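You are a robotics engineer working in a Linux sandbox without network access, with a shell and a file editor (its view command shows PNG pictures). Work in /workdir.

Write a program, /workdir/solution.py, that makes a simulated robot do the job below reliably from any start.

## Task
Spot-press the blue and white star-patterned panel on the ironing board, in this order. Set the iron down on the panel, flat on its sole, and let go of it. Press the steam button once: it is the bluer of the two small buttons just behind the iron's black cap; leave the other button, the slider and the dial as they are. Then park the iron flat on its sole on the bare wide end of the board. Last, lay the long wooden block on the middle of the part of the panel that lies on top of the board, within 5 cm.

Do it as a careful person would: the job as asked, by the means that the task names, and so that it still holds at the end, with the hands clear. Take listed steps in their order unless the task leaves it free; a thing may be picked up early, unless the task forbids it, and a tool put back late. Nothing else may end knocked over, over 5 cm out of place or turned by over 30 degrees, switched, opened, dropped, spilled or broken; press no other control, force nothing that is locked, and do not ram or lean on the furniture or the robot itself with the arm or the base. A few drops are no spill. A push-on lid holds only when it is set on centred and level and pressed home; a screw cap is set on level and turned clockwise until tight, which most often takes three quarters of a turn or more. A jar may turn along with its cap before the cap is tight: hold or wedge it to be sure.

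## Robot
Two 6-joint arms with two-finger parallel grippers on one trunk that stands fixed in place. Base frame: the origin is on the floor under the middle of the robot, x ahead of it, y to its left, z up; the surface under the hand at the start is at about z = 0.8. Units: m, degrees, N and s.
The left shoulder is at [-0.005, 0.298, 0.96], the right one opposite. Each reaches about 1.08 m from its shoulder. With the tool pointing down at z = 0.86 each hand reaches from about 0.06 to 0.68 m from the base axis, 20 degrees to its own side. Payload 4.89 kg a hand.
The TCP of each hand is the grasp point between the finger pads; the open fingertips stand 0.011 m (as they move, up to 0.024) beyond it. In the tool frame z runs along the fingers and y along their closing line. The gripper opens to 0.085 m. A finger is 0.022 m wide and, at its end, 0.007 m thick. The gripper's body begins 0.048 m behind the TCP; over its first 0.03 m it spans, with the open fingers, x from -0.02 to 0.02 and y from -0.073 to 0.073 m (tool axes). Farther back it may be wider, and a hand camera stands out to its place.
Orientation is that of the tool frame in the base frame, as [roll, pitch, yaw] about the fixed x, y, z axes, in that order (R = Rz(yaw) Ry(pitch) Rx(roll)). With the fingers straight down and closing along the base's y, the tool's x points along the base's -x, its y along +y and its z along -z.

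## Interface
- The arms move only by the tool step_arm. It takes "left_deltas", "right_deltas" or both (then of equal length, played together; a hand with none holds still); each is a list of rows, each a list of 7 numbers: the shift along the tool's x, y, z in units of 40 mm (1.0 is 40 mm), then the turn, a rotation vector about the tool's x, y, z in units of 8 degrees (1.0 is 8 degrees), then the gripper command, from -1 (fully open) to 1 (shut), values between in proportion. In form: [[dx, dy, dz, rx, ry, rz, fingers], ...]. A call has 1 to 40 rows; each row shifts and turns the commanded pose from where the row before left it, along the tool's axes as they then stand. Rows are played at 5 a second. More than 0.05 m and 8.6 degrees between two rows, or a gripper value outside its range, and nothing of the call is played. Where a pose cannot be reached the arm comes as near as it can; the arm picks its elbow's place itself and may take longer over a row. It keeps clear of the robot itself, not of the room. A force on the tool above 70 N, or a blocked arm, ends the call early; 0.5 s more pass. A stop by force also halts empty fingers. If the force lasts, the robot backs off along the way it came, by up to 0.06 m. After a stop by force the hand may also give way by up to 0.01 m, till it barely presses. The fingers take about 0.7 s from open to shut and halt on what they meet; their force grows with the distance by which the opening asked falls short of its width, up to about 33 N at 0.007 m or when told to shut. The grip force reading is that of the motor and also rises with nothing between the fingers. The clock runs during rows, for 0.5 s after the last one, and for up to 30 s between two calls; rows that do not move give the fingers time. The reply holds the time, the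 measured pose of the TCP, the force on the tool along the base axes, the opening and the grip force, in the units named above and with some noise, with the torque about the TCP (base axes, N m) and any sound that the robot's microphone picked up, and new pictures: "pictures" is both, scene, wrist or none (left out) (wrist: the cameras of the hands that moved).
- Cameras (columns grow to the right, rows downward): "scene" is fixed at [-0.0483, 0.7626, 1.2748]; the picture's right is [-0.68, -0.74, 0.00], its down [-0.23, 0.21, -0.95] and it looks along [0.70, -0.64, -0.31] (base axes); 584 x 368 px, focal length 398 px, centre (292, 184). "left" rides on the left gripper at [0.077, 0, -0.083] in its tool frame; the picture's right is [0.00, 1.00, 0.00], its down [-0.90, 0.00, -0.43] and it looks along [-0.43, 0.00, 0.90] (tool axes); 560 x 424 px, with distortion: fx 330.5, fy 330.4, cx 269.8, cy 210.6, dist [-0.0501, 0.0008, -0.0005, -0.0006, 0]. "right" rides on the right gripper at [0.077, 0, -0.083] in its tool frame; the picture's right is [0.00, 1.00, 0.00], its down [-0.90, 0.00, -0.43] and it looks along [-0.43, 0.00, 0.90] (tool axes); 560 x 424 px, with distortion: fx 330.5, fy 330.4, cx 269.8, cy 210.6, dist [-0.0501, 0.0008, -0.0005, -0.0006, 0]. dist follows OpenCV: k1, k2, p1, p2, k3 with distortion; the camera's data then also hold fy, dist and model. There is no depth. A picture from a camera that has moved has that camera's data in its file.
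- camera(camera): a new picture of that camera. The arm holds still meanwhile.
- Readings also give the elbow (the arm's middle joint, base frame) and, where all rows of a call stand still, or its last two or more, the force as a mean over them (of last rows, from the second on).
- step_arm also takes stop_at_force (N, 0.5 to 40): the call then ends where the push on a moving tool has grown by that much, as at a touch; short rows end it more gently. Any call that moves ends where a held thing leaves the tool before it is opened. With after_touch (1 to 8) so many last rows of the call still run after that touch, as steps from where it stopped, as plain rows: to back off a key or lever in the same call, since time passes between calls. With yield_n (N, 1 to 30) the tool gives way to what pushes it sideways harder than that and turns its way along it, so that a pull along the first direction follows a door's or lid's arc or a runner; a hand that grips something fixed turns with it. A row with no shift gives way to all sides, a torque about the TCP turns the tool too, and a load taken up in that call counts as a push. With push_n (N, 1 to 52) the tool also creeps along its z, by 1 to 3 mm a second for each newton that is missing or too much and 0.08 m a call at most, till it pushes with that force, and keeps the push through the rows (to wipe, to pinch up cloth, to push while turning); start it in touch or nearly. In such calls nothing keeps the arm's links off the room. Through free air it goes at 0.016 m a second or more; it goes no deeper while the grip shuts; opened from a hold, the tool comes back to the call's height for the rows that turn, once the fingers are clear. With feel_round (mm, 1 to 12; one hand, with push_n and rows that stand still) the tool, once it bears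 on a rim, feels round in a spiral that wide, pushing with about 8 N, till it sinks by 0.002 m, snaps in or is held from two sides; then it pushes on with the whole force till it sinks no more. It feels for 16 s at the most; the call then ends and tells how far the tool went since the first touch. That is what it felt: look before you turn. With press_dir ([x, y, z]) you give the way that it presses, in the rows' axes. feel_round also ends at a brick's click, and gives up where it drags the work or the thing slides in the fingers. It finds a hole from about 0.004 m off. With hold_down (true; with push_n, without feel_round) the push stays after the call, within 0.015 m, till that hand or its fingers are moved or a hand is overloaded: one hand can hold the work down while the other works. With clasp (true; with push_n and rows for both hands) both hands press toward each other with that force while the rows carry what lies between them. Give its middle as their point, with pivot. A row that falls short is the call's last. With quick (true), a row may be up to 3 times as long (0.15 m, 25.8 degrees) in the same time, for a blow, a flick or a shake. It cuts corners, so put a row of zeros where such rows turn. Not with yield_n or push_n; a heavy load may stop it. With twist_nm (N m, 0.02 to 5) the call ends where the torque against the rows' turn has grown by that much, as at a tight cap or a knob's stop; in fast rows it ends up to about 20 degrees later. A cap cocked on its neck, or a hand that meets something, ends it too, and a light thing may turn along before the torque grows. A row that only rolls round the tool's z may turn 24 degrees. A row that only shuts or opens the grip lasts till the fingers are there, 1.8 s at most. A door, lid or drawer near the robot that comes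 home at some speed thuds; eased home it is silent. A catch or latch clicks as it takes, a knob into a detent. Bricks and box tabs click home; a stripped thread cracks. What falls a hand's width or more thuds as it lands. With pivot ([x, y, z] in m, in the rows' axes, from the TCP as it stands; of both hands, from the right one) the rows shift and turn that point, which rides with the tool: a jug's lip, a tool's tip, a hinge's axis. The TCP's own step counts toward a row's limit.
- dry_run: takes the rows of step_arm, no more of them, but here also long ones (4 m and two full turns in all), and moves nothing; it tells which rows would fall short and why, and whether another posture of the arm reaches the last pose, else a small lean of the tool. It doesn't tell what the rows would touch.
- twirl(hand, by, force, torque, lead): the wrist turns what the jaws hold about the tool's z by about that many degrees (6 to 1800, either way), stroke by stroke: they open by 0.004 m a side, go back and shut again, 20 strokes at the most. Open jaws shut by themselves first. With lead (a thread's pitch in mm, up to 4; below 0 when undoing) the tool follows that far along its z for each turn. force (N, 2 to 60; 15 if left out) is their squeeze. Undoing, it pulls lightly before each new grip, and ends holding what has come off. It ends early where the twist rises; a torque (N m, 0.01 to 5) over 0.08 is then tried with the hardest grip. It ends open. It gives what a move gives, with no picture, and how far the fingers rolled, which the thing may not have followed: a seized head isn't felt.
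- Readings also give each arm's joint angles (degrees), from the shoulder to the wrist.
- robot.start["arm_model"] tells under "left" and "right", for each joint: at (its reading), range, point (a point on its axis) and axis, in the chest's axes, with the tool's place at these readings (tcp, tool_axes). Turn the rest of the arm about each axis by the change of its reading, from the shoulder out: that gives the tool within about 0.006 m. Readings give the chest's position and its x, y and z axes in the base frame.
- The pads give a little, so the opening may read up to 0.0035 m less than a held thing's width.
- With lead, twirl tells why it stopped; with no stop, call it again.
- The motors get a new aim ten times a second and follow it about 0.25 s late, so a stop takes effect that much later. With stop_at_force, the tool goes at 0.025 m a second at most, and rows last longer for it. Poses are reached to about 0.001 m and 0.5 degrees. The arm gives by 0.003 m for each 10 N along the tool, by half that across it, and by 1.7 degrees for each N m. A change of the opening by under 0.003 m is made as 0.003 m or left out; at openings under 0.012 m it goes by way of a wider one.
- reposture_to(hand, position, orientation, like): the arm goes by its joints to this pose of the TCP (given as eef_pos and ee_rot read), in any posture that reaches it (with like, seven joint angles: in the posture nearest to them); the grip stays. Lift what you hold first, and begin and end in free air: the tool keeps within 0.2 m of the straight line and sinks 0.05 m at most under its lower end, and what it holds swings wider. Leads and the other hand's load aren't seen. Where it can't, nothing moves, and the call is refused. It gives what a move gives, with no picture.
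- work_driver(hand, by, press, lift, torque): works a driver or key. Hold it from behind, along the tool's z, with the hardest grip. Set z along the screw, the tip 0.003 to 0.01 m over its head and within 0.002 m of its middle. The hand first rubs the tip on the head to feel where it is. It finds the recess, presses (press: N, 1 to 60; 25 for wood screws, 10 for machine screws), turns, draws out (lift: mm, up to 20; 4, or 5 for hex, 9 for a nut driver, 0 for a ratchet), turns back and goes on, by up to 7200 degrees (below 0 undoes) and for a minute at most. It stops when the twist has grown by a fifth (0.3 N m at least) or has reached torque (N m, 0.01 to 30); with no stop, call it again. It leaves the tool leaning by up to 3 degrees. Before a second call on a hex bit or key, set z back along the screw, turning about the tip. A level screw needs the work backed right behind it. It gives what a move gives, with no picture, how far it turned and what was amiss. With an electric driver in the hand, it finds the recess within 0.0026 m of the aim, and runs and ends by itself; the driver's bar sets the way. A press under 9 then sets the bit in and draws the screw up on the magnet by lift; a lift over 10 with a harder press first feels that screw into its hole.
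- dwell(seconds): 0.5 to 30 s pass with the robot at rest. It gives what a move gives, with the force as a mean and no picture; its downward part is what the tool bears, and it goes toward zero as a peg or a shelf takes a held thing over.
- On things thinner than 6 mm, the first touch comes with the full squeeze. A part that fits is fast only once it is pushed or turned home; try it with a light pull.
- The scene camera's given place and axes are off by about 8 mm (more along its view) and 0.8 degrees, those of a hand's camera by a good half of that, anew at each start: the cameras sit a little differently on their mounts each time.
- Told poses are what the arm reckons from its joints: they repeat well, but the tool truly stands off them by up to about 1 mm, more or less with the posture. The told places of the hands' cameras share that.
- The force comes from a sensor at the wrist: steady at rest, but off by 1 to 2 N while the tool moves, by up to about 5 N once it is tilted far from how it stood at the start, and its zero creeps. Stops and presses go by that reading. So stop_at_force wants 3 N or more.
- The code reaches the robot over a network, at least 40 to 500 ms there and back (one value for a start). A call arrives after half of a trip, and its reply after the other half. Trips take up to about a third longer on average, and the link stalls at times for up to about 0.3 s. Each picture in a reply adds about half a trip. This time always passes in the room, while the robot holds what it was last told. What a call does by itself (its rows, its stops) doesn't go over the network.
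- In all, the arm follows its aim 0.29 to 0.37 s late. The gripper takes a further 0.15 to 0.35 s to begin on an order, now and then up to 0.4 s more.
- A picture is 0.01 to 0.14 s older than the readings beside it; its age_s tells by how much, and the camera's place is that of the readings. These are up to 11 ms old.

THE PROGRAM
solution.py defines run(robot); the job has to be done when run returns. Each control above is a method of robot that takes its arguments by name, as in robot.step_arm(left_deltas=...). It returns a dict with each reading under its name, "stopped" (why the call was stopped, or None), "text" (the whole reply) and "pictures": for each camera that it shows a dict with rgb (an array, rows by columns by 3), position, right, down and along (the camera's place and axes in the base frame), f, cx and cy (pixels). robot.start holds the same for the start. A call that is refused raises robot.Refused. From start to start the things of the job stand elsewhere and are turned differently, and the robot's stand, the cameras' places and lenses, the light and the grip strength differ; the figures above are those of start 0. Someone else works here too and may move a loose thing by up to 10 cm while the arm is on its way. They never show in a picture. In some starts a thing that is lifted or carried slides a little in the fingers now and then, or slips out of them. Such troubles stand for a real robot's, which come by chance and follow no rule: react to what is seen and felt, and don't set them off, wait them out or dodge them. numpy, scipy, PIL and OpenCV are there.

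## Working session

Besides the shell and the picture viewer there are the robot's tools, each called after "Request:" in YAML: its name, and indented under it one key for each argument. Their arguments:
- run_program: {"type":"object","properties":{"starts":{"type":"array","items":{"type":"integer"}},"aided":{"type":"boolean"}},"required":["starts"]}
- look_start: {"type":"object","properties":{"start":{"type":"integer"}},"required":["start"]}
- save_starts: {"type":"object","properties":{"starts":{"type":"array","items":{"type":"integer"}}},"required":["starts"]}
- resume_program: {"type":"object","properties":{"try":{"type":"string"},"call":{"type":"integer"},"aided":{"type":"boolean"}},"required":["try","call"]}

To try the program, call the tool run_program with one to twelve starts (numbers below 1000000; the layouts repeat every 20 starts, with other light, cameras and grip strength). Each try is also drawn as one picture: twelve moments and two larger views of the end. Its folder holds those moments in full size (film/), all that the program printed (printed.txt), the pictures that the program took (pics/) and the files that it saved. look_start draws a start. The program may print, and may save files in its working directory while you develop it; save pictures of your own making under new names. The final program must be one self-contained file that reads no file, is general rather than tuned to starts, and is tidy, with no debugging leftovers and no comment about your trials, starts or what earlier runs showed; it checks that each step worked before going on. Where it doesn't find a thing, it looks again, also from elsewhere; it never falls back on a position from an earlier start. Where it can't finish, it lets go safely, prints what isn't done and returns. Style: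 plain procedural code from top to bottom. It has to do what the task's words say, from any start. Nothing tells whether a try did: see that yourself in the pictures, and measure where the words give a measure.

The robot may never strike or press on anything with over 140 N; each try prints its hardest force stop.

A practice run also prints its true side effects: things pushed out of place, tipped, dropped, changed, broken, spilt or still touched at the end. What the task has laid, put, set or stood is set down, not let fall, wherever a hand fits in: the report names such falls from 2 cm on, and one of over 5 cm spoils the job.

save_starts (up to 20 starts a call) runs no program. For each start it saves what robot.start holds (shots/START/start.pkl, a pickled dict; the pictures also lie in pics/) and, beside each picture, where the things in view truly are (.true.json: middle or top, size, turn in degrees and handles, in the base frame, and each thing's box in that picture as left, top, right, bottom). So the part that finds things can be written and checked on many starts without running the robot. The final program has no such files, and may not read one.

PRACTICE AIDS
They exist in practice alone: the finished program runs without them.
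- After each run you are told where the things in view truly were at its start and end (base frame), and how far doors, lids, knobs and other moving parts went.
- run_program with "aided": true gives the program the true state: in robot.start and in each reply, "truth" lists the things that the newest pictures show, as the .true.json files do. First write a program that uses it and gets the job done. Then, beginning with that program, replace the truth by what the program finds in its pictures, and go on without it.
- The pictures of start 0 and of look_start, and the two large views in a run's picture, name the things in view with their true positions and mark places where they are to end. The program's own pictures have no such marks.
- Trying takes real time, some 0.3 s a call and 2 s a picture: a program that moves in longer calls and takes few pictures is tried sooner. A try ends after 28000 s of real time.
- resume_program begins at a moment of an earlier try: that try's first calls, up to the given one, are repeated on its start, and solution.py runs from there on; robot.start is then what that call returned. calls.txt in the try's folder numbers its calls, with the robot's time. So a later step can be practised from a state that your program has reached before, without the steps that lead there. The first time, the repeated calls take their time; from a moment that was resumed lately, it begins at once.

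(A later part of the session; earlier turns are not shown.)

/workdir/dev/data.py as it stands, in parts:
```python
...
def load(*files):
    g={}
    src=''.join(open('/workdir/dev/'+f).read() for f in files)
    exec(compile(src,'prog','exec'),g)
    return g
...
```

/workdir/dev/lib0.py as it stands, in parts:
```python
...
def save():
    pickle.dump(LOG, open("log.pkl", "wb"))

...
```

Request:
run_program:
  starts: [80,81,82,83,84,85,86,87,88,89,92,94]

```text
start 80: the program ran to its end; ended at 210 s after 79 calls; force stops 0; side effects: none; picture: runs/028_start80/film.png
truly, at the start (base frame, m): steam iron middle [0.845, -0.408, 0.993], turned -90.0 degrees; ironing board top [0.785, -0.02, 0.9], turned -81.0 degrees; steam burst button middle [0.855, -0.43, 1.026], slid to -0.0 (shut 0.0, open 0.005); ironing board wide end top [0.7, 0.39, 0.9], turned -81.0 degrees; wooden clapper middle [0.344, 0.211, 0.822], turned -128.0 degrees
truly, at the end (base frame, m): steam iron middle [0.72, 0.392, 0.993], turned -169.0 degrees; ironing board top [0.785, -0.02, 0.9], turned -81.0 degrees; wooden clapper middle [0.811, -0.017, 0.923], turned 150.0 degrees; iron filler cap middle [0.658, 0.38, 1.027], turned -169.0 degrees
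truly, parts that move: steam burst button slides from 0 (shut) to 5 (open) mm: -0 at the start, -0 to 4.4 on the way, -0 at the end; steam slider slides from 0 (shut) to 12 (open) mm: 12 at the start, 12 to 12 on the way, 12 at the end; spray button slides from 0 (shut) to 5 (open) mm: -0 at the start, -0 to -0 on the way, -0 at the end; heat dial turns from 0 (shut) to 120 (open) degrees: 0 at the start, 0 to 0 on the way, 0 at the end; water mist bottle trigger turns from 0 (shut) to 20 (open) degrees: -0 at the start, -0 to -0 on the way, -0 at the end

start 81: the program ran to its end; ended at 214 s after 79 calls; force stops 0; side effects: none; picture: runs/028_start81/film.png
truly, at the start (base frame, m): steam iron middle [0.821, -0.394, 0.994], turned -94.0 degrees; ironing board top [0.835, -0.02, 0.9], turned -80.0 degrees; steam burst button middle [0.83, -0.417, 1.026], slid to -0.0 (shut 0.0, open 0.005); ironing board wide end top [0.75, 0.39, 0.9], turned -80.0 degrees; wooden clapper middle [0.322, 0.274, 0.822], turned 31.0 degrees
truly, at the end (base frame, m): steam iron middle [0.764, 0.381, 0.993], turned -169.0 degrees; ironing board top [0.835, -0.02, 0.9], turned -80.0 degrees; wooden clapper middle [0.857, -0.028, 0.923], turned -29.0 degrees; iron filler cap middle [0.701, 0.369, 1.027], turned -169.0 degrees
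truly, parts that move: steam burst button slides from 0 (shut) to 5 (open) mm: -0 at the start, -0 to 4.4 on the way, -0 at the end; steam slider slides from 0 (shut) to 12 (open) mm: 12 at the start, 12 to 12 on the way, 12 at the end; spray button slides from 0 (shut) to 5 (open) mm: -0 at the start, -0 to -0 on the way, -0 at the end; heat dial turns from 0 (shut) to 120 (open) degrees: 0 at the start, 0 to 0 on the way, 0 at the end

start 82: the program ran to its end; ended at 315 s after 133 calls; force stops 0; side effects: none; picture: runs/028_start82/film.png
truly, at the start (base frame, m): steam iron middle [0.898, -0.324, 0.994], turned -80.0 degrees; ironing board top [0.835, 0.03, 0.9], turned -80.0 degrees; steam burst button middle [0.912, -0.344, 1.026], slid to -0.0 (shut 0.0, open 0.005); ironing board wide end top [0.75, 0.44, 0.9], turned -80.0 degrees; wooden clapper middle [0.294, -0.218, 0.822], turned -103.0 degrees
truly, at the end (base frame, m): steam iron middle [0.762, 0.441, 0.993], turned -168.0 degrees; ironing board top [0.835, 0.03, 0.9], turned -80.0 degrees; steam burst button middle [0.742, 0.426, 1.026], slid to -0.0 (shut 0.0, open 0.005); wooden clapper middle [0.857, 0.025, 0.923], turned -151.0 degrees; iron filler cap middle [0.7, 0.427, 1.027], turned -168.0 degrees; spray button middle [0.738, 0.445, 1.026], slid to -0.0 (shut 0.0, open 0.005); steam slider middle [0.765, 0.441, 1.03], slid to 0.012 (shut 0.0, open 0.012)
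truly, parts that move: steam burst button slides from 0 (shut) to 5 (open) mm: -0 at the start, -0 to 4.6 on the way, -0 at the end; steam slider slides from 0 (shut) to 12 (open) mm: 12 at the start, 12 to 12 on the way, 12 at the end; spray button slides from 0 (shut) to 5 (open) mm: -0 at the start, -0 to -0 on the way, -0 at the end; heat dial turns from 0 (shut) to 120 (open) degrees: 0 at the start, 0 to 0 on the way, 0 at the end

start 83: the program ran to its end; ended at 237 s after 95 calls; force stops 0; side effects: none; picture: runs/028_start83/film.png
truly, at the start (base frame, m): steam iron middle [0.937, -0.355, 0.993], turned -79.0 degrees; ironing board top [0.835, 0.03, 0.9], turned -80.0 degrees; steam burst button middle [0.951, -0.375, 1.026], slid to -0.0 (shut 0.0, open 0.005); ironing board wide end top [0.75, 0.44, 0.9], turned -80.0 degrees; wooden clapper middle [0.316, -0.126, 0.822], turned 163.0 degrees
truly, at the end (base frame, m): steam iron middle [0.763, 0.427, 0.993], turned -169.0 degrees; ironing board top [0.835, 0.03, 0.9], turned -80.0 degrees; steam burst button middle [0.743, 0.413, 1.026], slid to -0.0 (shut 0.0, open 0.005); wooden clapper middle [0.861, 0.02, 0.923], turned -151.0 degrees; iron filler cap middle [0.701, 0.414, 1.027], turned -169.0 degrees; spray button middle [0.739, 0.432, 1.026], slid to -0.0 (shut 0.0, open 0.005); steam slider middle [0.767, 0.428, 1.03], slid to 0.012 (shut 0.0, open 0.012)
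truly, parts that move: steam burst button slides from 0 (shut) to 5 (open) mm: -0 at the start, -0 to 4.1 on the way, -0 at the end; steam slider slides from 0 (shut) to 12 (open) mm: 12 at the start, 12 to 12 on the way, 12 at the end; spray button slides from 0 (shut) to 5 (open) mm: -0 at the start, -0 to -0 on the way, -0 at the end; heat dial turns from 0 (shut) to 120 (open) degrees: 0 at the start, 0 to 0 on the way, 0 at the end; water mist bottle trigger turns from 0 (shut) to 20 (open) degrees: -0 at the start, -0 to -0 on the way, -0 at the end

start 84: the program ran to its end; ended at 219 s after 88 calls; force stops 0; side effects: none; picture: runs/028_start84/film.png
truly, at the start (base frame, m): steam iron middle [0.845, -0.408, 0.993], turned -90.0 degrees; ironing board top [0.785, -0.02, 0.9], turned -80.0 degrees; steam burst button middle [0.855, -0.43, 1.026], slid to -0.0 (shut 0.0, open 0.005); ironing board wide end top [0.7, 0.39, 0.9], turned -80.0 degrees; wooden clapper middle [0.394, -0.285, 0.822], turned -11.0 degrees
truly, at the end (base frame, m): steam iron middle [0.721, 0.384, 0.993], turned -169.0 degrees; ironing board top [0.785, -0.02, 0.9], turned -80.0 degrees; steam burst button middle [0.701, 0.37, 1.026], slid to -0.0 (shut 0.0, open 0.005); wooden clapper middle [0.809, -0.025, 0.923], turned 28.0 degrees; iron filler cap middle [0.659, 0.372, 1.027], turned -169.0 degrees; spray button middle [0.697, 0.39, 1.026], slid to -0.0 (shut 0.0, open 0.005); steam slider middle [0.725, 0.385, 1.03], slid to 0.012 (shut 0.0, open 0.012)
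truly, parts that move: steam burst button slides from 0 (shut) to 5 (open) mm: -0 at the start, -0 to 4.4 on the way, -0 at the end; steam slider slides from 0 (shut) to 12 (open) mm: 12 at the start, 12 to 12 on the way, 12 at the end; spray button slides from 0 (shut) to 5 (open) mm: -0 at the start, -0 to -0 on the way, -0 at the end; heat dial turns from 0 (shut) to 120 (open) degrees: 0 at the start, 0 to 0 on the way, 0 at the end

start 85: the program ran to its end; ended at 199 s after 76 calls; force stops 0; side effects: none; picture: runs/028_start85/film.png
truly, at the start (base frame, m): steam iron middle [0.833, -0.328, 0.994], turned -87.0 degrees; ironing board top [0.785, 0.03, 0.9], turned -81.0 degrees; steam burst button middle [0.844, -0.35, 1.026], slid to -0.0 (shut 0.0, open 0.005); ironing board wide end top [0.7, 0.44, 0.9], turned -81.0 degrees; wooden clapper middle [0.377, -0.2, 0.822], turned -148.0 degrees; spray button middle [0.824, -0.351, 1.026], slid to -0.0 (shut 0.0, open 0.005); steam slider middle [0.833, -0.325, 1.031], slid to 0.012 (shut 0.0, open 0.012); iron filler cap middle [0.836, -0.391, 1.027], turned -87.0 degrees; heat dial middle [0.83, -0.3, 0.965], turned to 0.0 degrees (shut 0.0, open 120.0)
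truly, at the end (base frame, m): steam iron middle [0.713, 0.435, 0.993], turned -169.0 degrees; ironing board top [0.785, 0.03, 0.9], turned -81.0 degrees; steam burst button middle [0.692, 0.421, 1.026], slid to -0.0 (shut 0.0, open 0.005); wooden clapper middle [0.807, 0.027, 0.923], turned -149.0 degrees; iron filler cap middle [0.65, 0.423, 1.027], turned -169.0 degrees; spray button middle [0.689, 0.44, 1.026], slid to -0.0 (shut 0.0, open 0.005); steam slider middle [0.716, 0.436, 1.03], slid to 0.012 (shut 0.0, open 0.012)
truly, parts that move: steam burst button slides from 0 (shut) to 5 (open) mm: -0 at the start, -0 to 3.6 on the way, -0 at the end; spray button slides from 0 (shut) to 5 (open) mm: -0 at the start, -0 to -0 on the way, -0 at the end; steam slider slides from 0 (shut) to 12 (open) mm: 12 at the start, 12 to 12 on the way, 12 at the end; heat dial turns from 0 (shut) to 120 (open) degrees: 0 at the start, 0 to 0 on the way, 0 at the end

start 86: the program ran to its end; ended at 213 s after 79 calls; force stops 0; side effects: none; picture: runs/028_start86/film.png
truly, at the start (base frame, m): steam iron middle [0.845, -0.408, 0.993], turned -90.0 degrees; ironing board top [0.785, -0.02, 0.9], turned -80.0 degrees; steam burst button middle [0.855, -0.43, 1.026], slid to -0.0 (shut 0.0, open 0.005); ironing board wide end top [0.7, 0.39, 0.9], turned -80.0 degrees; wooden clapper middle [0.387, 0.201, 0.822], turned -93.0 degrees; steam slider middle [0.845, -0.404, 1.03], slid to 0.012 (shut 0.0, open 0.012); spray button middle [0.835, -0.43, 1.026], slid to -0.0 (shut 0.0, open 0.005)
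truly, at the end (base frame, m): steam iron middle [0.709, 0.385, 0.993], turned -168.0 degrees; ironing board top [0.785, -0.02, 0.9], turned -80.0 degrees; steam burst button middle [0.689, 0.371, 1.026], slid to -0.0 (shut 0.0, open 0.005); wooden clapper middle [0.806, -0.025, 0.923], turned -31.0 degrees; iron filler cap middle [0.647, 0.372, 1.027], turned -168.0 degrees
truly, parts that move: steam burst button slides from 0 (shut) to 5 (open) mm: -0 at the start, -0 to 3.9 on the way, -0 at the end; steam slider slides from 0 (shut) to 12 (open) mm: 12 at the start, 12 to 12 on the way, 12 at the end; spray button slides from 0 (shut) to 5 (open) mm: -0 at the start, -0 to -0 on the way, -0 at the end; heat dial turns from 0 (shut) to 120 (open) degrees: 0 at the start, 0 to 0 on the way, 0 at the end

start 87: the program ran to its end; ended at 188 s after 78 calls; force stops 0; side effects: none; picture: runs/028_start87/film.png
truly, at the start (base frame, m): steam iron middle [0.943, -0.449, 0.993], turned -75.0 degrees; ironing board top [0.835, -0.07, 0.9], turned -80.0 degrees; steam burst button middle [0.959, -0.468, 1.026], slid to -0.0 (shut 0.0, open 0.005); ironing board wide end top [0.75, 0.34, 0.9], turned -80.0 degrees; wooden clapper middle [0.47, -0.318, 0.822], turned -103.0 degrees
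truly, at the end (base frame, m): steam iron middle [0.762, 0.334, 0.993], turned -169.0 degrees; ironing board top [0.835, -0.07, 0.9], turned -80.0 degrees; steam burst button middle [0.742, 0.32, 1.026], slid to -0.0 (shut 0.0, open 0.005); wooden clapper middle [0.857, -0.075, 0.923], turned -157.0 degrees; iron filler cap middle [0.7, 0.322, 1.027], turned -169.0 degrees; spray button middle [0.739, 0.339, 1.026], slid to -0.0 (shut 0.0, open 0.005)
truly, parts that move: steam burst button slides from 0 (shut) to 5 (open) mm: -0 at the start, -0 to 4.2 on the way, -0 at the end; steam slider slides from 0 (shut) to 12 (open) mm: 12 at the start, 12 to 12 on the way, 12 at the end; spray button slides from 0 (shut) to 5 (open) mm: -0 at the start, -0 to -0 on the way, -0 at the end; heat dial turns from 0 (shut) to 120 (open) degrees: 0 at the start, 0 to 0 on the way, 0 at the end

start 88: the program ran to its end; ended at 212 s after 76 calls; force stops 0; side effects: none; picture: runs/028_start88/film.png
truly, at the start (base frame, m): steam iron middle [0.95, -0.439, 0.993], turned -79.0 degrees; ironing board top [0.835, -0.07, 0.9], turned -80.0 degrees; steam burst button middle [0.964, -0.459, 1.026], slid to -0.0 (shut 0.0, open 0.005); ironing board wide end top [0.75, 0.34, 0.9], turned -80.0 degrees; wooden clapper middle [0.319, -0.236, 0.822], turned -175.0 degrees
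truly, at the end (base frame, m): steam iron middle [0.769, 0.338, 0.993], turned -168.0 degrees; ironing board top [0.835, -0.07, 0.9], turned -80.0 degrees; steam burst button middle [0.749, 0.323, 1.026], slid to -0.0 (shut 0.0, open 0.005); wooden clapper middle [0.858, -0.077, 0.923], turned -157.0 degrees; iron filler cap middle [0.706, 0.325, 1.027], turned -168.0 degrees; spray button middle [0.745, 0.343, 1.026], slid to -0.0 (shut 0.0, open 0.005)
truly, parts that move: steam burst button slides from 0 (shut) to 5 (open) mm: -0 at the start, -0 to 4.5 on the way, -0 at the end; steam slider slides from 0 (shut) to 12 (open) mm: 12 at the start, 12 to 12 on the way, 12 at the end; spray button slides from 0 (shut) to 5 (open) mm: -0 at the start, -0 to -0 on the way, -0 at the end; heat dial turns from 0 (shut) to 120 (open) degrees: 0 at the start, 0 to 0 on the way, 0 at the end

start 89: the program ran to its end; ended at 278 s after 117 calls; force stops 0; side effects: none; picture: runs/028_start89/film.png
truly, at the start (base frame, m): steam iron middle [0.964, -0.402, 0.993], turned -82.0 degrees; ironing board top [0.835, 0.03, 0.9], turned -81.0 degrees; ironing board wide end top [0.75, 0.44, 0.9], turned -81.0 degrees; wooden clapper middle [0.327, -0.1, 0.822], turned 14.0 degrees
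truly, at the end (base frame, m): steam iron middle [0.768, 0.433, 0.993], turned -169.0 degrees; ironing board top [0.835, 0.03, 0.9], turned -81.0 degrees; steam burst button middle [0.748, 0.419, 1.026], slid to -0.0 (shut 0.0, open 0.005); wooden clapper middle [0.862, 0.024, 0.923], turned 29.0 degrees; iron filler cap middle [0.706, 0.42, 1.027], turned -169.0 degrees; spray button middle [0.744, 0.438, 1.026], slid to -0.0 (shut 0.0, open 0.005); steam slider middle [0.771, 0.433, 1.03], slid to 0.012 (shut 0.0, open 0.012)
truly, parts that move: steam burst button slides from 0 (shut) to 5 (open) mm: -0 at the start, -0 to 3.8 on the way, -0 at the end; steam slider slides from 0 (shut) to 12 (open) mm: 12 at the start, 12 to 12 on the way, 12 at the end; spray button slides from 0 (shut) to 5 (open) mm: -0 at the start, -0 to -0 on the way, -0 at the end; heat dial turns from 0 (shut) to 120 (open) degrees: 0 at the start, 0 to 0 on the way, 0 at the end

start 92: the program ran to its end; ended at 212 s after 89 calls; force stops 0; side effects: none; picture: runs/028_start92/film.png
truly, at the start (base frame, m): steam iron middle [0.929, -0.488, 0.993], turned -82.0 degrees; ironing board top [0.785, -0.02, 0.9], turned -80.0 degrees; steam burst button middle [0.942, -0.509, 1.026], slid to -0.0 (shut 0.0, open 0.005); ironing board wide end top [0.7, 0.39, 0.9], turned -80.0 degrees; wooden clapper middle [0.377, -0.156, 0.822], turned 98.0 degrees; pencil middle [0.32, -0.855, 0.804], turned -10.0 degrees
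truly, at the end (base frame, m): steam iron middle [0.712, 0.381, 0.993], turned -169.0 degrees; ironing board top [0.785, -0.02, 0.9], turned -80.0 degrees; steam burst button middle [0.692, 0.367, 1.026], slid to -0.0 (shut 0.0, open 0.005); wooden clapper middle [0.804, -0.025, 0.923], turned 28.0 degrees; iron filler cap middle [0.65, 0.369, 1.027], turned -169.0 degrees; spray button middle [0.688, 0.387, 1.026], slid to -0.0 (shut 0.0, open 0.005); steam slider middle [0.716, 0.382, 1.03], slid to 0.012 (shut 0.0, open 0.012)
truly, parts that move: steam burst button slides from 0 (shut) to 5 (open) mm: -0 at the start, -0 to 4 on the way, -0 at the end; steam slider slides from 0 (shut) to 12 (open) mm: 12 at the start, 12 to 12 on the way, 12 at the end; spray button slides from 0 (shut) to 5 (open) mm: -0 at the start, -0 to -0 on the way, -0 at the end; heat dial turns from 0 (shut) to 120 (open) degrees: 0 at the start, 0 to 0 on the way, 0 at the end

start 94: the program ran to its end; ended at 200 s after 80 calls; force stops 0; side effects: none; picture: runs/028_start94/film.png
truly, at the start (base frame, m): steam iron middle [0.891, -0.463, 0.993], turned -86.0 degrees; ironing board top [0.785, -0.07, 0.9], turned -80.0 degrees; steam burst button middle [0.902, -0.484, 1.026], slid to -0.0 (shut 0.0, open 0.005); ironing board wide end top [0.7, 0.34, 0.9], turned -80.0 degrees; wooden clapper middle [0.341, -0.176, 0.822], turned 46.0 degrees
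truly, at the end (base frame, m): steam iron middle [0.721, 0.338, 0.993], turned -169.0 degrees; ironing board top [0.785, -0.07, 0.9], turned -80.0 degrees; steam burst button middle [0.701, 0.324, 1.026], slid to -0.0 (shut 0.0, open 0.005); wooden clapper middle [0.815, -0.074, 0.923], turned 25.0 degrees; iron filler cap middle [0.659, 0.326, 1.027], turned -169.0 degrees; spray button middle [0.697, 0.344, 1.026], slid to -0.0 (shut 0.0, open 0.005); steam slider middle [0.725, 0.339, 1.03], slid to 0.012 (shut 0.0, open 0.012)
truly, parts that move: steam burst button slides from 0 (shut) to 5 (open) mm: -0 at the start, -0 to 4.6 on the way, -0 at the end; steam slider slides from 0 (shut) to 12 (open) mm: 12 at the start, 12 to 12 on the way, 12 at the end; spray button slides from 0 (shut) to 5 (open) mm: -0 at the start, -0 to -0 on the way, -0 at the end; heat dial turns from 0 (shut) to 120 (open) degrees: 0 at the start, 0 to 0 on the way, 0 at the end
```

View /workdir/runs/028_start82/film.png

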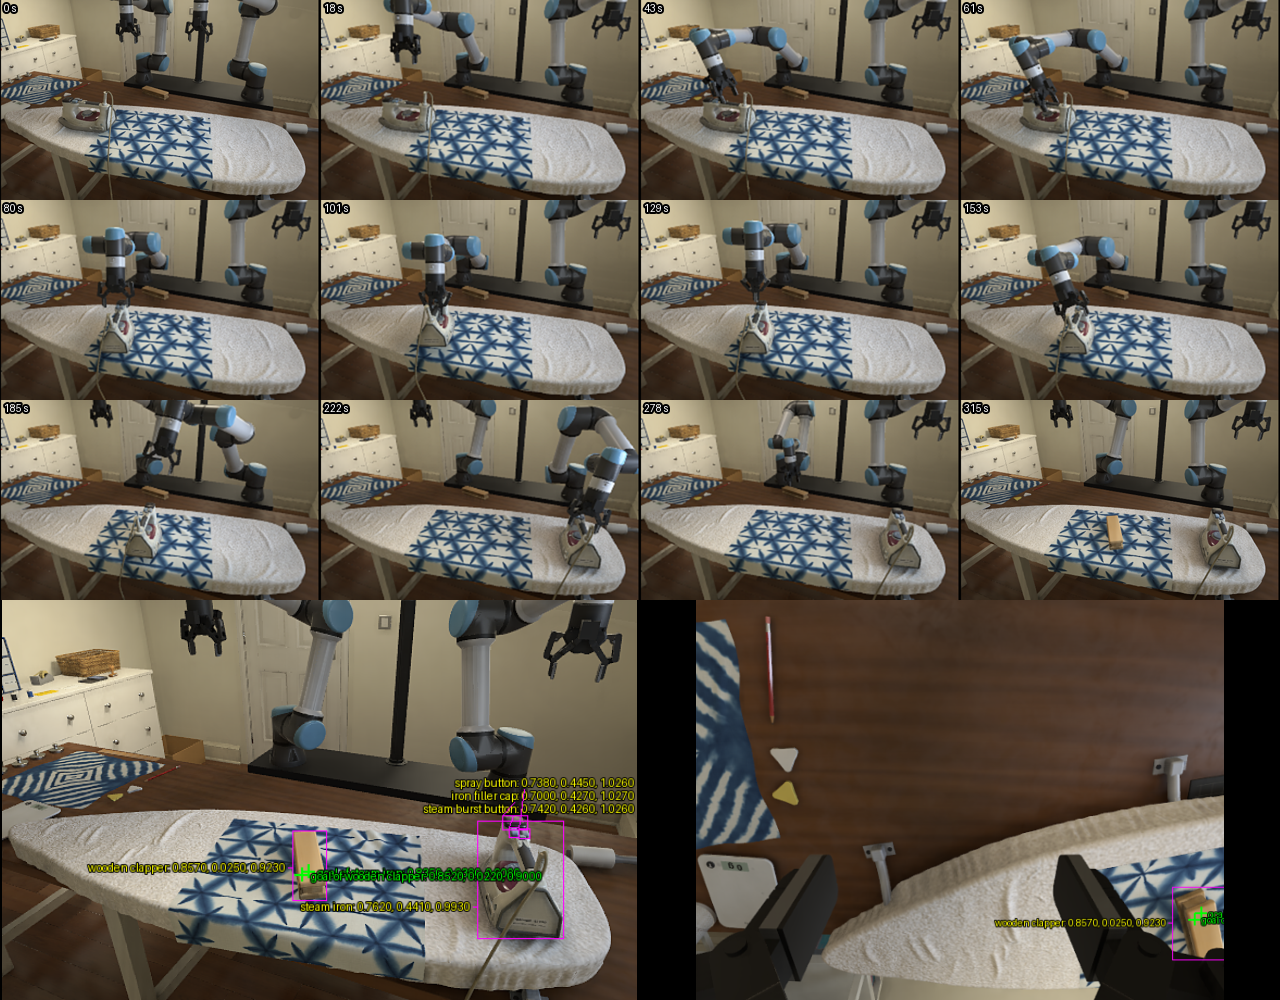

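View /workdir/runs/028_start89/film.png

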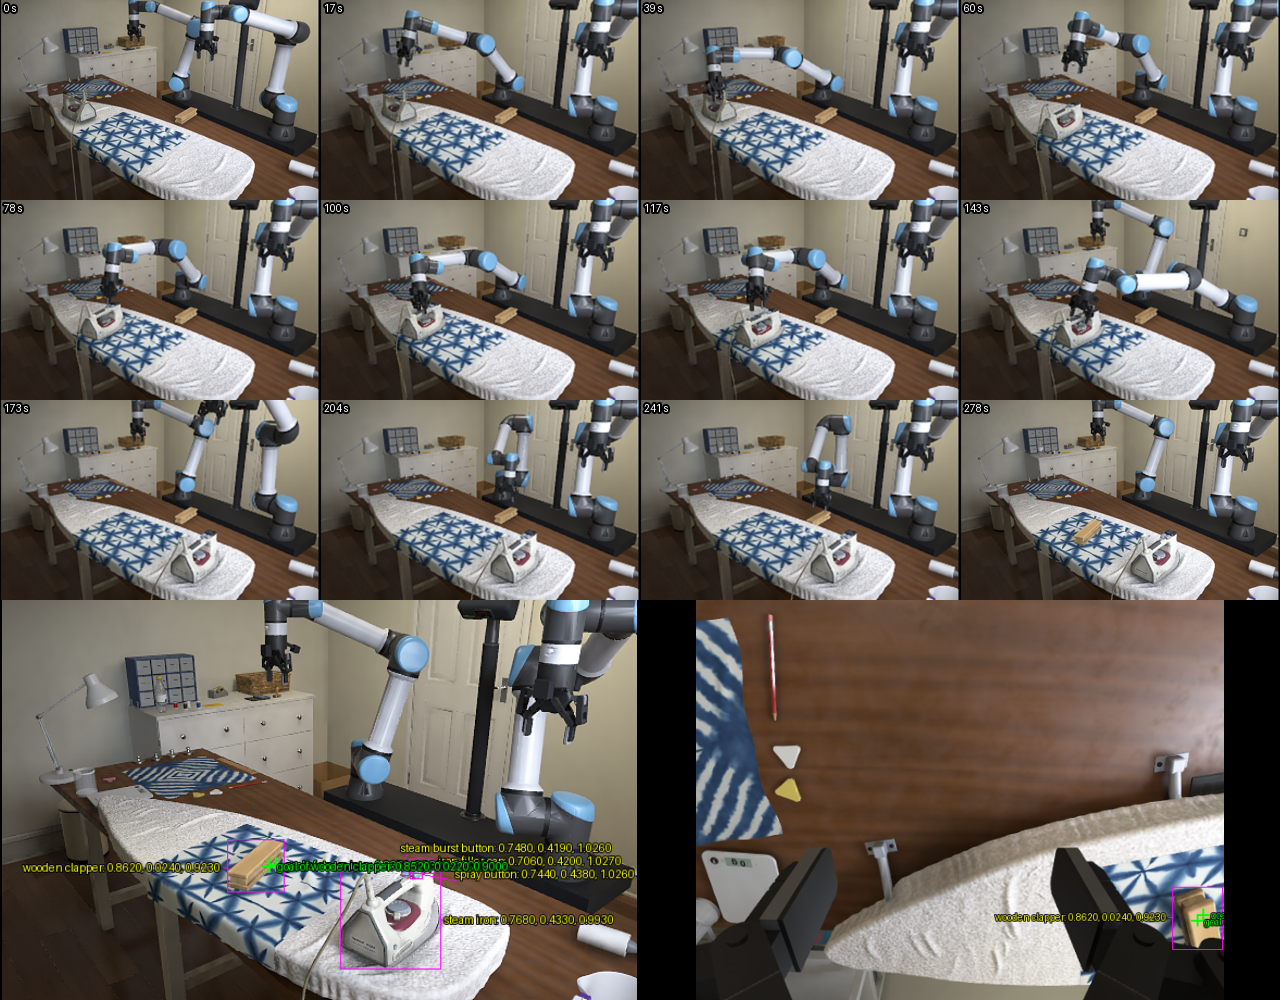

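```bash
cd /workdir/runs; cat 028_start*/printed.txt | wc -c; python - <<'EOF'
import numpy as np, json, glob, os
ends={80:((0.785,-0.02),(0.811,-0.017)),81:((0.835,-0.02),(0.857,-0.028)),82:((0.835,0.03),(0.857,0.025)),83:((0.835,0.03),(0.861,0.02)),84:((0.785,-0.02),(0.809,-0.025)),85:((0.785,0.03),(0.807,0.027)),86:((0.785,-0.02),(0.806,-0.025)),87:((0.835,-0.07),(0.857,-0.075)),88:((0.835,-0.07),(0.858,-0.077)),89:((0.835,0.03),(0.862,0.024)),92:((0.785,-0.02),(0.804,-0.025)),94:((0.785,-0.07),(0.815,-0.074))}
print('block to goal mark, cm', {s:round(100*float(np.linalg.norm(np.array(b)-np.array(t)-[0.017,-0.008])),1) for s,(t,b) in ends.items()})
for s in ends:
    out=[]
    for f in sorted(glob.glob(f'028_start{s}/pics/*.json')):
        n=os.path.basename(f)[:-5]
        if n.startswith('000') or 'true' in n: continue
        j=json.load(open(f)); p=j.get('position') or j.get('pos')
        out.append(f"{int(n[:3])}{n[4]}({p[0]:.2f},{p[1]:.2f},{p[2]:.2f})")
    if s in (82,83,84,89,92,85): print(s,len(out),' '.join(out))
    else: print(s,len(out))
EOF
```

```text
0
block to goal mark, cm {80: 1.4, 81: 0.5, 82: 0.6, 83: 0.9, 84: 0.8, 85: 0.7, 86: 0.5, 87: 0.6, 88: 0.6, 89: 1.0, 92: 0.4, 94: 1.4}
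80 19
81 19
82 30 3l(0.42,0.21,1.51) 8r(0.42,-0.21,1.51) 10r(0.75,-0.30,1.27) 14r(0.85,-0.39,1.30) 18r(0.91,-0.39,1.11) 20r(0.90,-0.38,1.06) 31r(0.84,-0.39,1.29) 35r(0.91,-0.39,1.11) 37r(0.90,-0.37,1.06) 51r(0.76,-0.17,1.26) 55r(0.83,-0.14,1.11) 58r(0.85,-0.14,1.06) 71r(0.76,-0.17,1.26) 72r(0.76,-0.17,1.26) 78r(0.80,-0.16,1.14) 87r(0.76,-0.17,1.26) 91r(0.85,-0.18,1.11) 93r(0.86,-0.15,1.07) 106r(0.72,-0.06,1.25) 110l(0.73,0.03,1.26) 113l(0.81,0.02,1.12) 116l(0.82,0.01,1.07) 128l(0.69,0.43,1.30) 130l(0.42,0.21,1.51) 134r(0.42,-0.21,1.51) 136r(0.22,-0.17,1.38) 139r(0.27,-0.31,0.97) 150r(0.20,-0.21,1.24) 153r(0.27,-0.31,0.97) 166r(0.65,-0.03,1.30)
83 22 3l(0.42,0.21,1.51) 8r(0.42,-0.21,1.51) 11r(0.77,-0.34,1.27) 14r(0.87,-0.43,1.29) 18r(0.94,-0.43,1.11) 21r(0.94,-0.41,1.07) 34r(0.75,-0.16,1.26) 35r(0.75,-0.16,1.26) 42r(0.78,-0.16,1.14) 52r(0.74,-0.16,1.26) 56r(0.83,-0.16,1.11) 58r(0.84,-0.14,1.07) 72r(0.72,-0.04,1.26) 77l(0.72,0.04,1.26) 81l(0.80,0.03,1.12) 84l(0.82,0.02,1.08) 96l(0.69,0.41,1.30) 99l(0.42,0.21,1.51) 102r(0.42,-0.21,1.51) 105r(0.22,-0.17,1.38) 107r(0.22,-0.10,0.97) 122r(0.65,-0.04,1.30)
84 20 3l(0.42,0.21,1.51) 8r(0.42,-0.21,1.51) 10r(0.73,-0.37,1.29) 13r(0.81,-0.47,1.30) 18r(0.84,-0.46,1.13) 20r(0.84,-0.45,1.08) 34r(0.70,-0.10,1.27) 35r(0.70,-0.10,1.27) 42r(0.72,-0.10,1.14) 53l(0.68,-0.03,1.26) 58l(0.76,-0.04,1.13) 60l(0.77,-0.05,1.08) 74l(0.65,0.37,1.29) 76l(0.42,0.21,1.51) 80r(0.42,-0.21,1.51) 82r(0.22,-0.17,1.38) 85r(0.32,-0.27,0.98) 97r(0.35,-0.25,1.24) 100r(0.31,-0.32,0.98) 114r(0.64,-0.06,1.32)
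85 18 3l(0.42,0.21,1.51) 8r(0.42,-0.21,1.51) 11r(0.71,-0.30,1.29) 14r(0.81,-0.40,1.30) 18r(0.85,-0.38,1.13) 20r(0.84,-0.37,1.08) 34r(0.70,-0.10,1.27) 35r(0.70,-0.10,1.27) 42r(0.72,-0.09,1.14) 53l(0.69,-0.02,1.26) 58l(0.77,-0.04,1.13) 60l(0.78,-0.05,1.08) 74l(0.64,0.42,1.29) 76l(0.42,0.21,1.51) 80r(0.42,-0.21,1.51) 82r(0.22,-0.17,1.38) 85r(0.31,-0.24,0.98) 100r(0.62,-0.02,1.31)
86 19
87 19
88 18
89 26 3l(0.42,0.21,1.51) 8r(0.42,-0.21,1.51) 11r(0.80,-0.37,1.26) 14r(0.87,-0.47,1.29) 18r(0.95,-0.48,1.11) 20r(0.96,-0.46,1.07) 34r(0.76,-0.16,1.26) 35r(0.76,-0.16,1.26) 42r(0.79,-0.16,1.14) 51r(0.75,-0.16,1.26) 55r(0.84,-0.17,1.11) 57r(0.85,-0.14,1.07) 70r(0.72,-0.04,1.25) 74l(0.72,0.05,1.26) 78l(0.81,0.03,1.12) 80l(0.82,0.02,1.07) 93l(0.70,0.42,1.30) 96l(0.42,0.21,1.51) 99r(0.42,-0.21,1.51) 102r(0.22,-0.17,1.38) 104r(0.23,-0.13,0.97) 116r(0.22,-0.10,1.24) 118r(0.23,-0.12,0.97) 130r(0.36,-0.07,1.24) 132r(0.31,-0.11,0.97) 147r(0.65,-0.03,1.30)
92 20 3l(0.42,0.21,1.51) 7r(0.42,-0.21,1.51) 10r(0.77,-0.45,1.28) 13r(0.86,-0.54,1.30) 17r(0.92,-0.54,1.13) 19r(0.93,-0.53,1.08) 34r(0.70,-0.10,1.27) 35r(0.70,-0.10,1.27) 42r(0.71,-0.10,1.14) 52l(0.68,-0.03,1.27) 57l(0.76,-0.05,1.13) 59l(0.77,-0.05,1.08) 73l(0.64,0.37,1.30) 75l(0.42,0.21,1.51) 79r(0.42,-0.21,1.51) 82r(0.22,-0.17,1.38) 85r(0.39,-0.23,0.98) 97r(0.27,-0.15,1.24) 99r(0.38,-0.23,0.98) 114r(0.63,-0.06,1.32)
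94 20
```

```bash
cd /workdir/runs; python - <<'EOF'
import json, glob, os
from PIL import Image, ImageDraw
S=[80,81,82,83,84,85,86,87,88,89,92,94]
W=Image.new('RGB',(6*280,2*212))
for i,s in enumerate(S):
    out=[]; press=[]
    for f in sorted(glob.glob(f'028_start{s}/pics/*.json')):
        n=os.path.basename(f)[:-5]
        if n.startswith('000') or 'true' in n: continue
        p=json.load(open(f))['position']
        out.append(f"{int(n[:3])}{n[4]}({p[0]:.2f},{p[1]:.2f},{p[2]:.2f})")
        if n[4]=='r' and 1.136<p[2]<1.155 and p[1]>-0.25: press.append(f[:-5]+'.png')
    print(s,'button approaches',len(press), ' '.join(out) if s in (80,81,86,87,88,94) else '')
    im=Image.open(press[0]).resize((280,212)); ImageDraw.Draw(im).text((4,4),str(s),fill='yellow'); W.paste(im,(280*(i%6),212*(i//6)))
W.save('/workdir/dev/press.png')
seq=[(82,[20,31,139,150]),(84,[82,85,97,100]),(89,[104,116,118,130]),(92,[82,85,97,99])]
W=Image.new('RGB',(4*370,4*280))
for r,(s,ns) in enumerate(seq):
    for c,n in enumerate(ns):
        im=Image.open(f'028_start{s}/pics/{n:03d}_right.png').resize((370,280)); ImageDraw.Draw(im).text((4,4),f'{s} #{n}',fill='yellow'); W.paste(im,(370*c,280*r))
W.save('/workdir/dev/rep.png')
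EOF
for s in 82 84 89 92; do echo -n "$s: "; awk '{printf "%s:%.1f ", $1, $2-p; p=$2} END {print ""}' 028_start$s/calls.txt; done
```

```text
80 button approaches 1 4l(0.42,0.21,1.51) 8r(0.42,-0.21,1.51) 10r(0.72,-0.38,1.30) 13r(0.81,-0.47,1.30) 18r(0.84,-0.46,1.13) 20r(0.84,-0.45,1.08) 34r(0.70,-0.10,1.27) 35r(0.70,-0.10,1.27) 42r(0.72,-0.10,1.14) 54l(0.69,-0.02,1.26) 58l(0.77,-0.04,1.13) 61l(0.78,-0.04,1.08) 74l(0.65,0.38,1.30) 76l(0.42,0.21,1.50) 80r(0.42,-0.21,1.51) 82r(0.22,-0.17,1.38) 87l(0.20,0.21,1.38) 89l(0.30,0.15,0.98) 104l(0.63,0.03,1.31)
81 button approaches 1 4l(0.42,0.21,1.51) 8r(0.42,-0.21,1.51) 11r(0.71,-0.36,1.29) 14r(0.79,-0.46,1.30) 18r(0.82,-0.46,1.11) 20r(0.82,-0.45,1.07) 34r(0.72,-0.11,1.26) 36r(0.72,-0.11,1.26) 43r(0.76,-0.10,1.14) 54l(0.71,-0.02,1.25) 59l(0.79,-0.04,1.12) 61l(0.81,-0.05,1.07) 75l(0.69,0.37,1.30) 77l(0.42,0.21,1.51) 81r(0.42,-0.21,1.51) 83r(0.22,-0.17,1.38) 88l(0.22,0.17,1.38) 90l(0.24,0.22,0.97) 105l(0.65,0.03,1.30)
82 button approaches 1 
83 button approaches 1 
84 button approaches 1 
85 button approaches 1 
86 button approaches 1 3l(0.42,0.21,1.51) 8r(0.42,-0.21,1.51) 11r(0.72,-0.37,1.30) 14r(0.80,-0.47,1.29) 18r(0.84,-0.46,1.13) 20r(0.84,-0.45,1.08) 34r(0.70,-0.10,1.27) 35r(0.70,-0.10,1.27) 42r(0.72,-0.10,1.14) 53l(0.68,-0.03,1.26) 58l(0.76,-0.05,1.13) 60l(0.77,-0.05,1.08) 74l(0.64,0.37,1.30) 76l(0.42,0.21,1.51) 80r(0.42,-0.21,1.51) 83r(0.22,-0.17,1.38) 87l(0.24,0.20,1.38) 90l(0.39,0.27,0.98) 104l(0.62,0.02,1.31)
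87 button approaches 1 3l(0.42,0.21,1.51) 8r(0.42,-0.21,1.51) 10r(0.77,-0.42,1.26) 14r(0.88,-0.51,1.30) 18r(0.94,-0.52,1.12) 20r(0.95,-0.50,1.07) 34r(0.72,-0.10,1.27) 35r(0.72,-0.10,1.27) 42r(0.75,-0.10,1.14) 53l(0.70,-0.02,1.26) 58l(0.78,-0.04,1.12) 60l(0.80,-0.05,1.08) 74l(0.69,0.32,1.30) 76l(0.42,0.21,1.51) 80r(0.42,-0.21,1.51) 82r(0.22,-0.17,1.38) 85r(0.32,-0.32,1.38) 88r(0.45,-0.39,0.98) 102r(0.67,-0.11,1.31)
88 button approaches 1 3l(0.42,0.21,1.51) 8r(0.42,-0.21,1.51) 11r(0.79,-0.41,1.26) 14r(0.87,-0.50,1.30) 18r(0.94,-0.51,1.11) 21r(0.95,-0.49,1.07) 35r(0.73,-0.11,1.26) 37r(0.73,-0.11,1.26) 44r(0.76,-0.10,1.14) 55l(0.71,-0.02,1.25) 60l(0.79,-0.04,1.12) 62l(0.81,-0.05,1.07) 76l(0.70,0.32,1.29) 78l(0.42,0.21,1.51) 82r(0.42,-0.21,1.51) 84r(0.22,-0.17,1.38) 87r(0.25,-0.24,0.98) 102r(0.67,-0.11,1.31)
89 button approaches 1 
92 button approaches 1 
94 button approaches 1 3l(0.42,0.21,1.51) 8r(0.42,-0.21,1.51) 11r(0.76,-0.43,1.27) 14r(0.84,-0.53,1.29) 18r(0.89,-0.51,1.13) 20r(0.89,-0.51,1.08) 34r(0.70,-0.10,1.27) 35r(0.70,-0.10,1.27) 42r(0.71,-0.10,1.14) 53l(0.68,-0.03,1.26) 58l(0.76,-0.04,1.13) 60l(0.77,-0.05,1.08) 74l(0.65,0.32,1.29) 76l(0.42,0.21,1.51) 80r(0.42,-0.21,1.51) 82r(0.22,-0.17,1.38) 85r(0.29,-0.23,0.98) 88r(0.23,-0.17,1.24) 90r(0.35,-0.19,0.98) 105r(0.64,-0.10,1.31)
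82: 1:2.2 2:2.6 3:1.1 4:3.2 5:3.2 6:1.1 7:3.7 8:1.0 9:5.2 10:1.0 11:3.6 12:3.1 13:1.0 14:2.9 15:1.1 16:1.9 17:1.2 18:1.7 19:2.3 20:1.2 21:1.7 22:2.4 23:1.0 24:3.6 25:2.8 26:1.0 27:3.1 28:1.1 29:1.9 30:1.2 31:5.2 32:4.1 33:1.5 34:2.5 35:1.2 36:1.7 37:2.0 38:1.0 39:3.6 40:3.0 41:1.1 42:3.1 43:1.0 44:2.1 45:1.3 46:3.0 47:5.2 48:1.6 49:3.2 50:1.2 51:1.6 52:2.1 53:1.0 54:2.4 55:1.9 56:1.2 57:1.9 58:2.8 59:1.0 60:1.6 61:3.2 62:1.6 63:2.1 64:1.2 65:1.9 66:1.1 67:3.6 68:3.1 69:1.0 70:2.9 71:1.0 72:2.0 73:1.2 74:3.2 75:5.2 76:1.5 77:2.2 78:1.3 79:1.6 80:2.2 81:1.0 82:5.9 83:4.6 84:1.0 85:3.5 86:3.0 87:1.0 88:3.0 89:1.0 90:1.9 91:1.3 92:9.7 93:5.4 94:1.7 95:3.2 96:1.3 97:1.6 98:2.4 99:1.1 100:4.6 101:1.0 102:3.1 103:3.1 104:1.0 105:2.5 106:1.1 107:7.3 108:1.1 109:1.8 110:2.6 111:2.3 112:1.3 113:2.1 114:2.1 115:1.2 116:1.6 117:4.0 118:1.1 119:6.4 120:1.0 121:1.9 122:2.6 123:2.7 124:1.2 125:7.1 126:4.3 127:1.4 128:1.7 129:1.2 130:1.6 131:3.2 132:1.1 133:6.1 
84: 1:2.2 2:2.3 3:1.1 4:3.5 5:3.0 6:1.1 7:3.8 8:1.1 9:4.9 10:1.1 11:3.9 12:3.0 13:1.1 14:3.0 15:1.0 16:2.9 17:1.3 18:8.0 19:4.9 20:1.7 21:2.8 22:1.2 23:1.7 24:2.2 25:1.1 26:2.6 27:2.1 28:1.3 29:1.9 30:3.0 31:1.1 32:1.6 33:3.3 34:1.6 35:2.1 36:1.3 37:5.0 38:4.7 39:1.0 40:3.7 41:3.0 42:1.1 43:3.0 44:1.1 45:1.9 46:1.3 47:7.4 48:5.2 49:1.6 50:1.8 51:1.3 52:1.7 53:2.2 54:1.1 55:4.6 56:1.1 57:3.2 58:3.0 59:1.1 60:2.6 61:1.1 62:6.2 63:1.1 64:1.9 65:2.7 66:2.3 67:1.3 68:2.6 69:1.9 70:1.2 71:1.7 72:2.3 73:1.1 74:5.0 75:1.1 76:1.9 77:2.7 78:2.3 79:1.3 80:6.5 81:5.0 82:1.2 83:1.6 84:1.3 85:1.7 86:3.0 87:1.1 88:6.1 
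89: 1:1.7 2:2.6 3:1.0 4:3.3 5:2.9 6:1.0 7:4.9 8:1.8 9:5.3 10:1.0 11:3.6 12:3.0 13:1.0 14:2.9 15:1.0 16:1.9 17:1.2 18:6.9 19:4.7 20:1.7 21:2.0 22:1.1 23:1.8 24:2.0 25:1.0 26:2.5 27:2.1 28:1.1 29:2.0 30:2.8 31:1.0 32:1.7 33:3.2 34:1.6 35:1.8 36:1.2 37:2.1 38:1.0 39:3.6 40:3.0 41:1.0 42:2.9 43:1.0 44:2.7 45:1.2 46:3.2 47:5.2 48:1.5 49:3.1 50:1.1 51:1.6 52:2.2 53:1.0 54:6.1 55:4.4 56:1.0 57:3.6 58:3.0 59:1.0 60:3.0 61:0.9 62:2.0 63:1.2 64:8.0 65:4.1 66:1.5 67:2.4 68:1.2 69:1.6 70:2.2 71:1.0 72:4.7 73:1.0 74:3.1 75:2.9 76:1.0 77:2.6 78:0.9 79:6.1 80:1.0 81:1.9 82:2.6 83:1.9 84:1.2 85:1.7 86:2.4 87:1.2 88:1.5 89:2.8 90:1.0 91:5.3 92:1.0 93:1.9 94:2.6 95:2.1 96:1.2 97:3.2 98:1.9 99:1.2 100:1.6 101:2.6 102:1.0 103:5.0 104:1.0 105:1.7 106:2.8 107:2.3 108:1.2 109:6.6 110:5.4 111:1.4 112:2.4 113:1.2 114:1.5 115:3.3 116:0.9 117:6.1 
92: 1:1.9 2:2.1 3:0.9 4:3.1 5:2.9 6:0.9 7:4.1 8:0.9 9:5.1 10:0.9 11:3.5 12:2.9 13:0.9 14:2.8 15:0.9 16:1.7 17:1.1 18:9.6 19:1.3 20:4.2 21:1.4 22:1.6 23:1.1 24:2.4 25:1.9 26:0.9 27:2.3 28:2.0 29:1.1 30:1.7 31:2.9 32:0.9 33:1.4 34:3.1 35:1.5 36:1.7 37:1.2 38:4.8 39:4.5 40:0.9 41:3.2 42:2.9 43:0.9 44:3.1 45:0.9 46:1.8 47:1.2 48:7.0 49:5.3 50:1.4 51:1.9 52:1.1 53:1.5 54:2.7 55:1.8 56:4.3 57:0.9 58:3.0 59:2.9 60:0.9 61:2.4 62:0.9 63:7.9 64:0.9 65:1.7 66:2.7 67:2.1 68:1.1 69:1.7 70:2.3 71:1.1 72:1.6 73:4.7 74:0.9 75:7.0 76:0.9 77:1.6 78:2.7 79:2.1 80:1.1 81:5.5 82:4.5 83:1.1 84:1.5 85:1.1 86:1.5 87:2.9 88:1.0 89:5.8 
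```

View /workdir/dev/press.png

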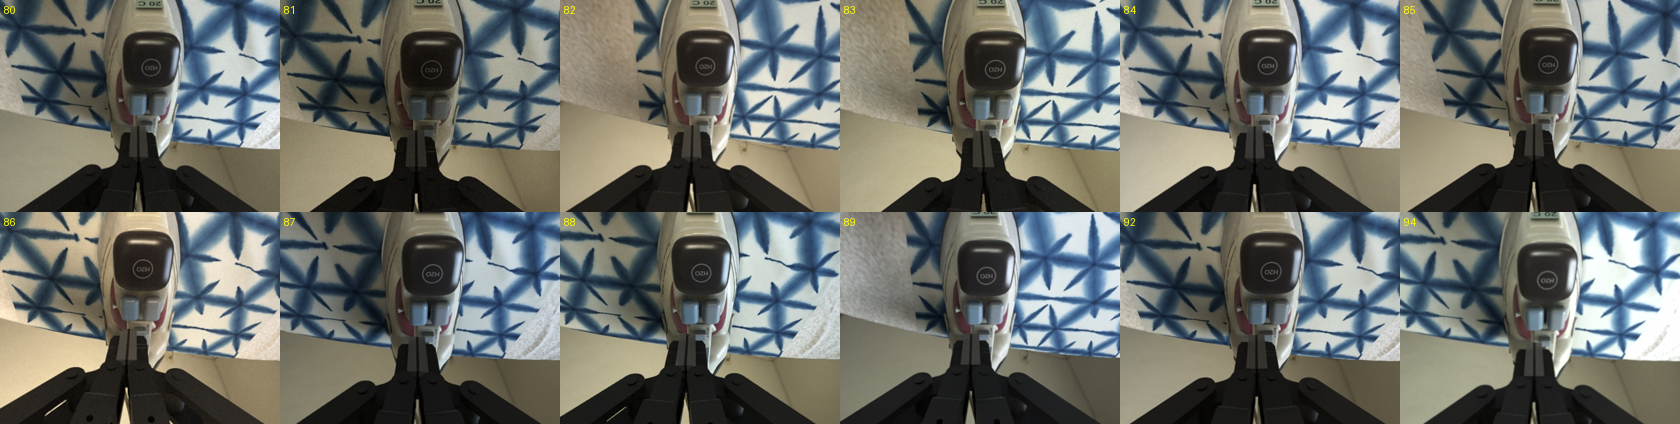

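View /workdir/dev/rep.png

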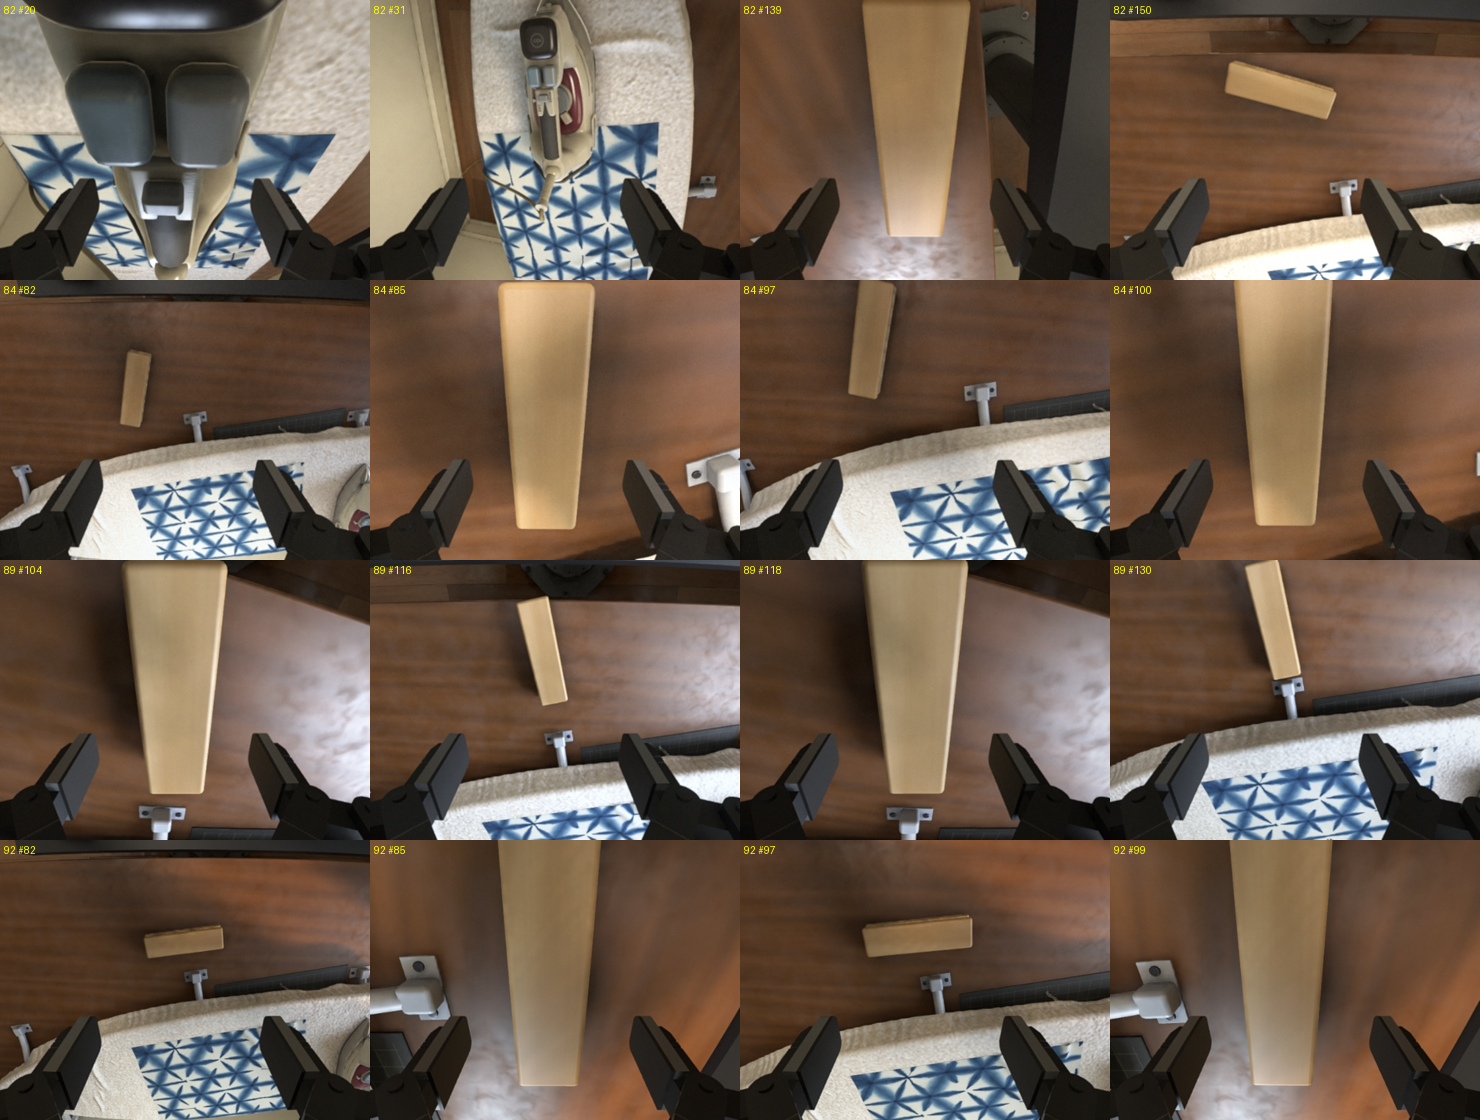

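```bash
cd /workdir; cmp solution.py runs/028_start80/solution.py && echo "identical to the file that ran"; python - <<'EOF'
import ast, re
src=open('/workdir/solution.py').read(); t=ast.parse(src)
defs=[n.name for n in t.body if isinstance(n,(ast.FunctionDef,ast.ClassDef))]
for n in t.body:
    if isinstance(n,ast.Assign): defs+=[x.id for x in ast.walk(n.targets[0]) if isinstance(x,ast.Name)]
used={x.id for x in ast.walk(t) if isinstance(x,ast.Name) and isinstance(x.ctx,ast.Load)}
print('unused:',[d for d in defs if d not in used and d!='run'])
print('file access / aids:',re.findall(r'\bopen\(|imread|imwrite|pickle|truth|np\.load|np\.save',src))
print('prints:',[l.strip() for l in src.splitlines() if 'print(' in l])
EOF
```

```text
identical to the file that ran
unused: []
file access / aids: []
prints: ['print(f"Not done: {\', \'.join(to_do)} ({trouble}).")', 'print(f"The hand could not be taken back ({trouble}).")']
```

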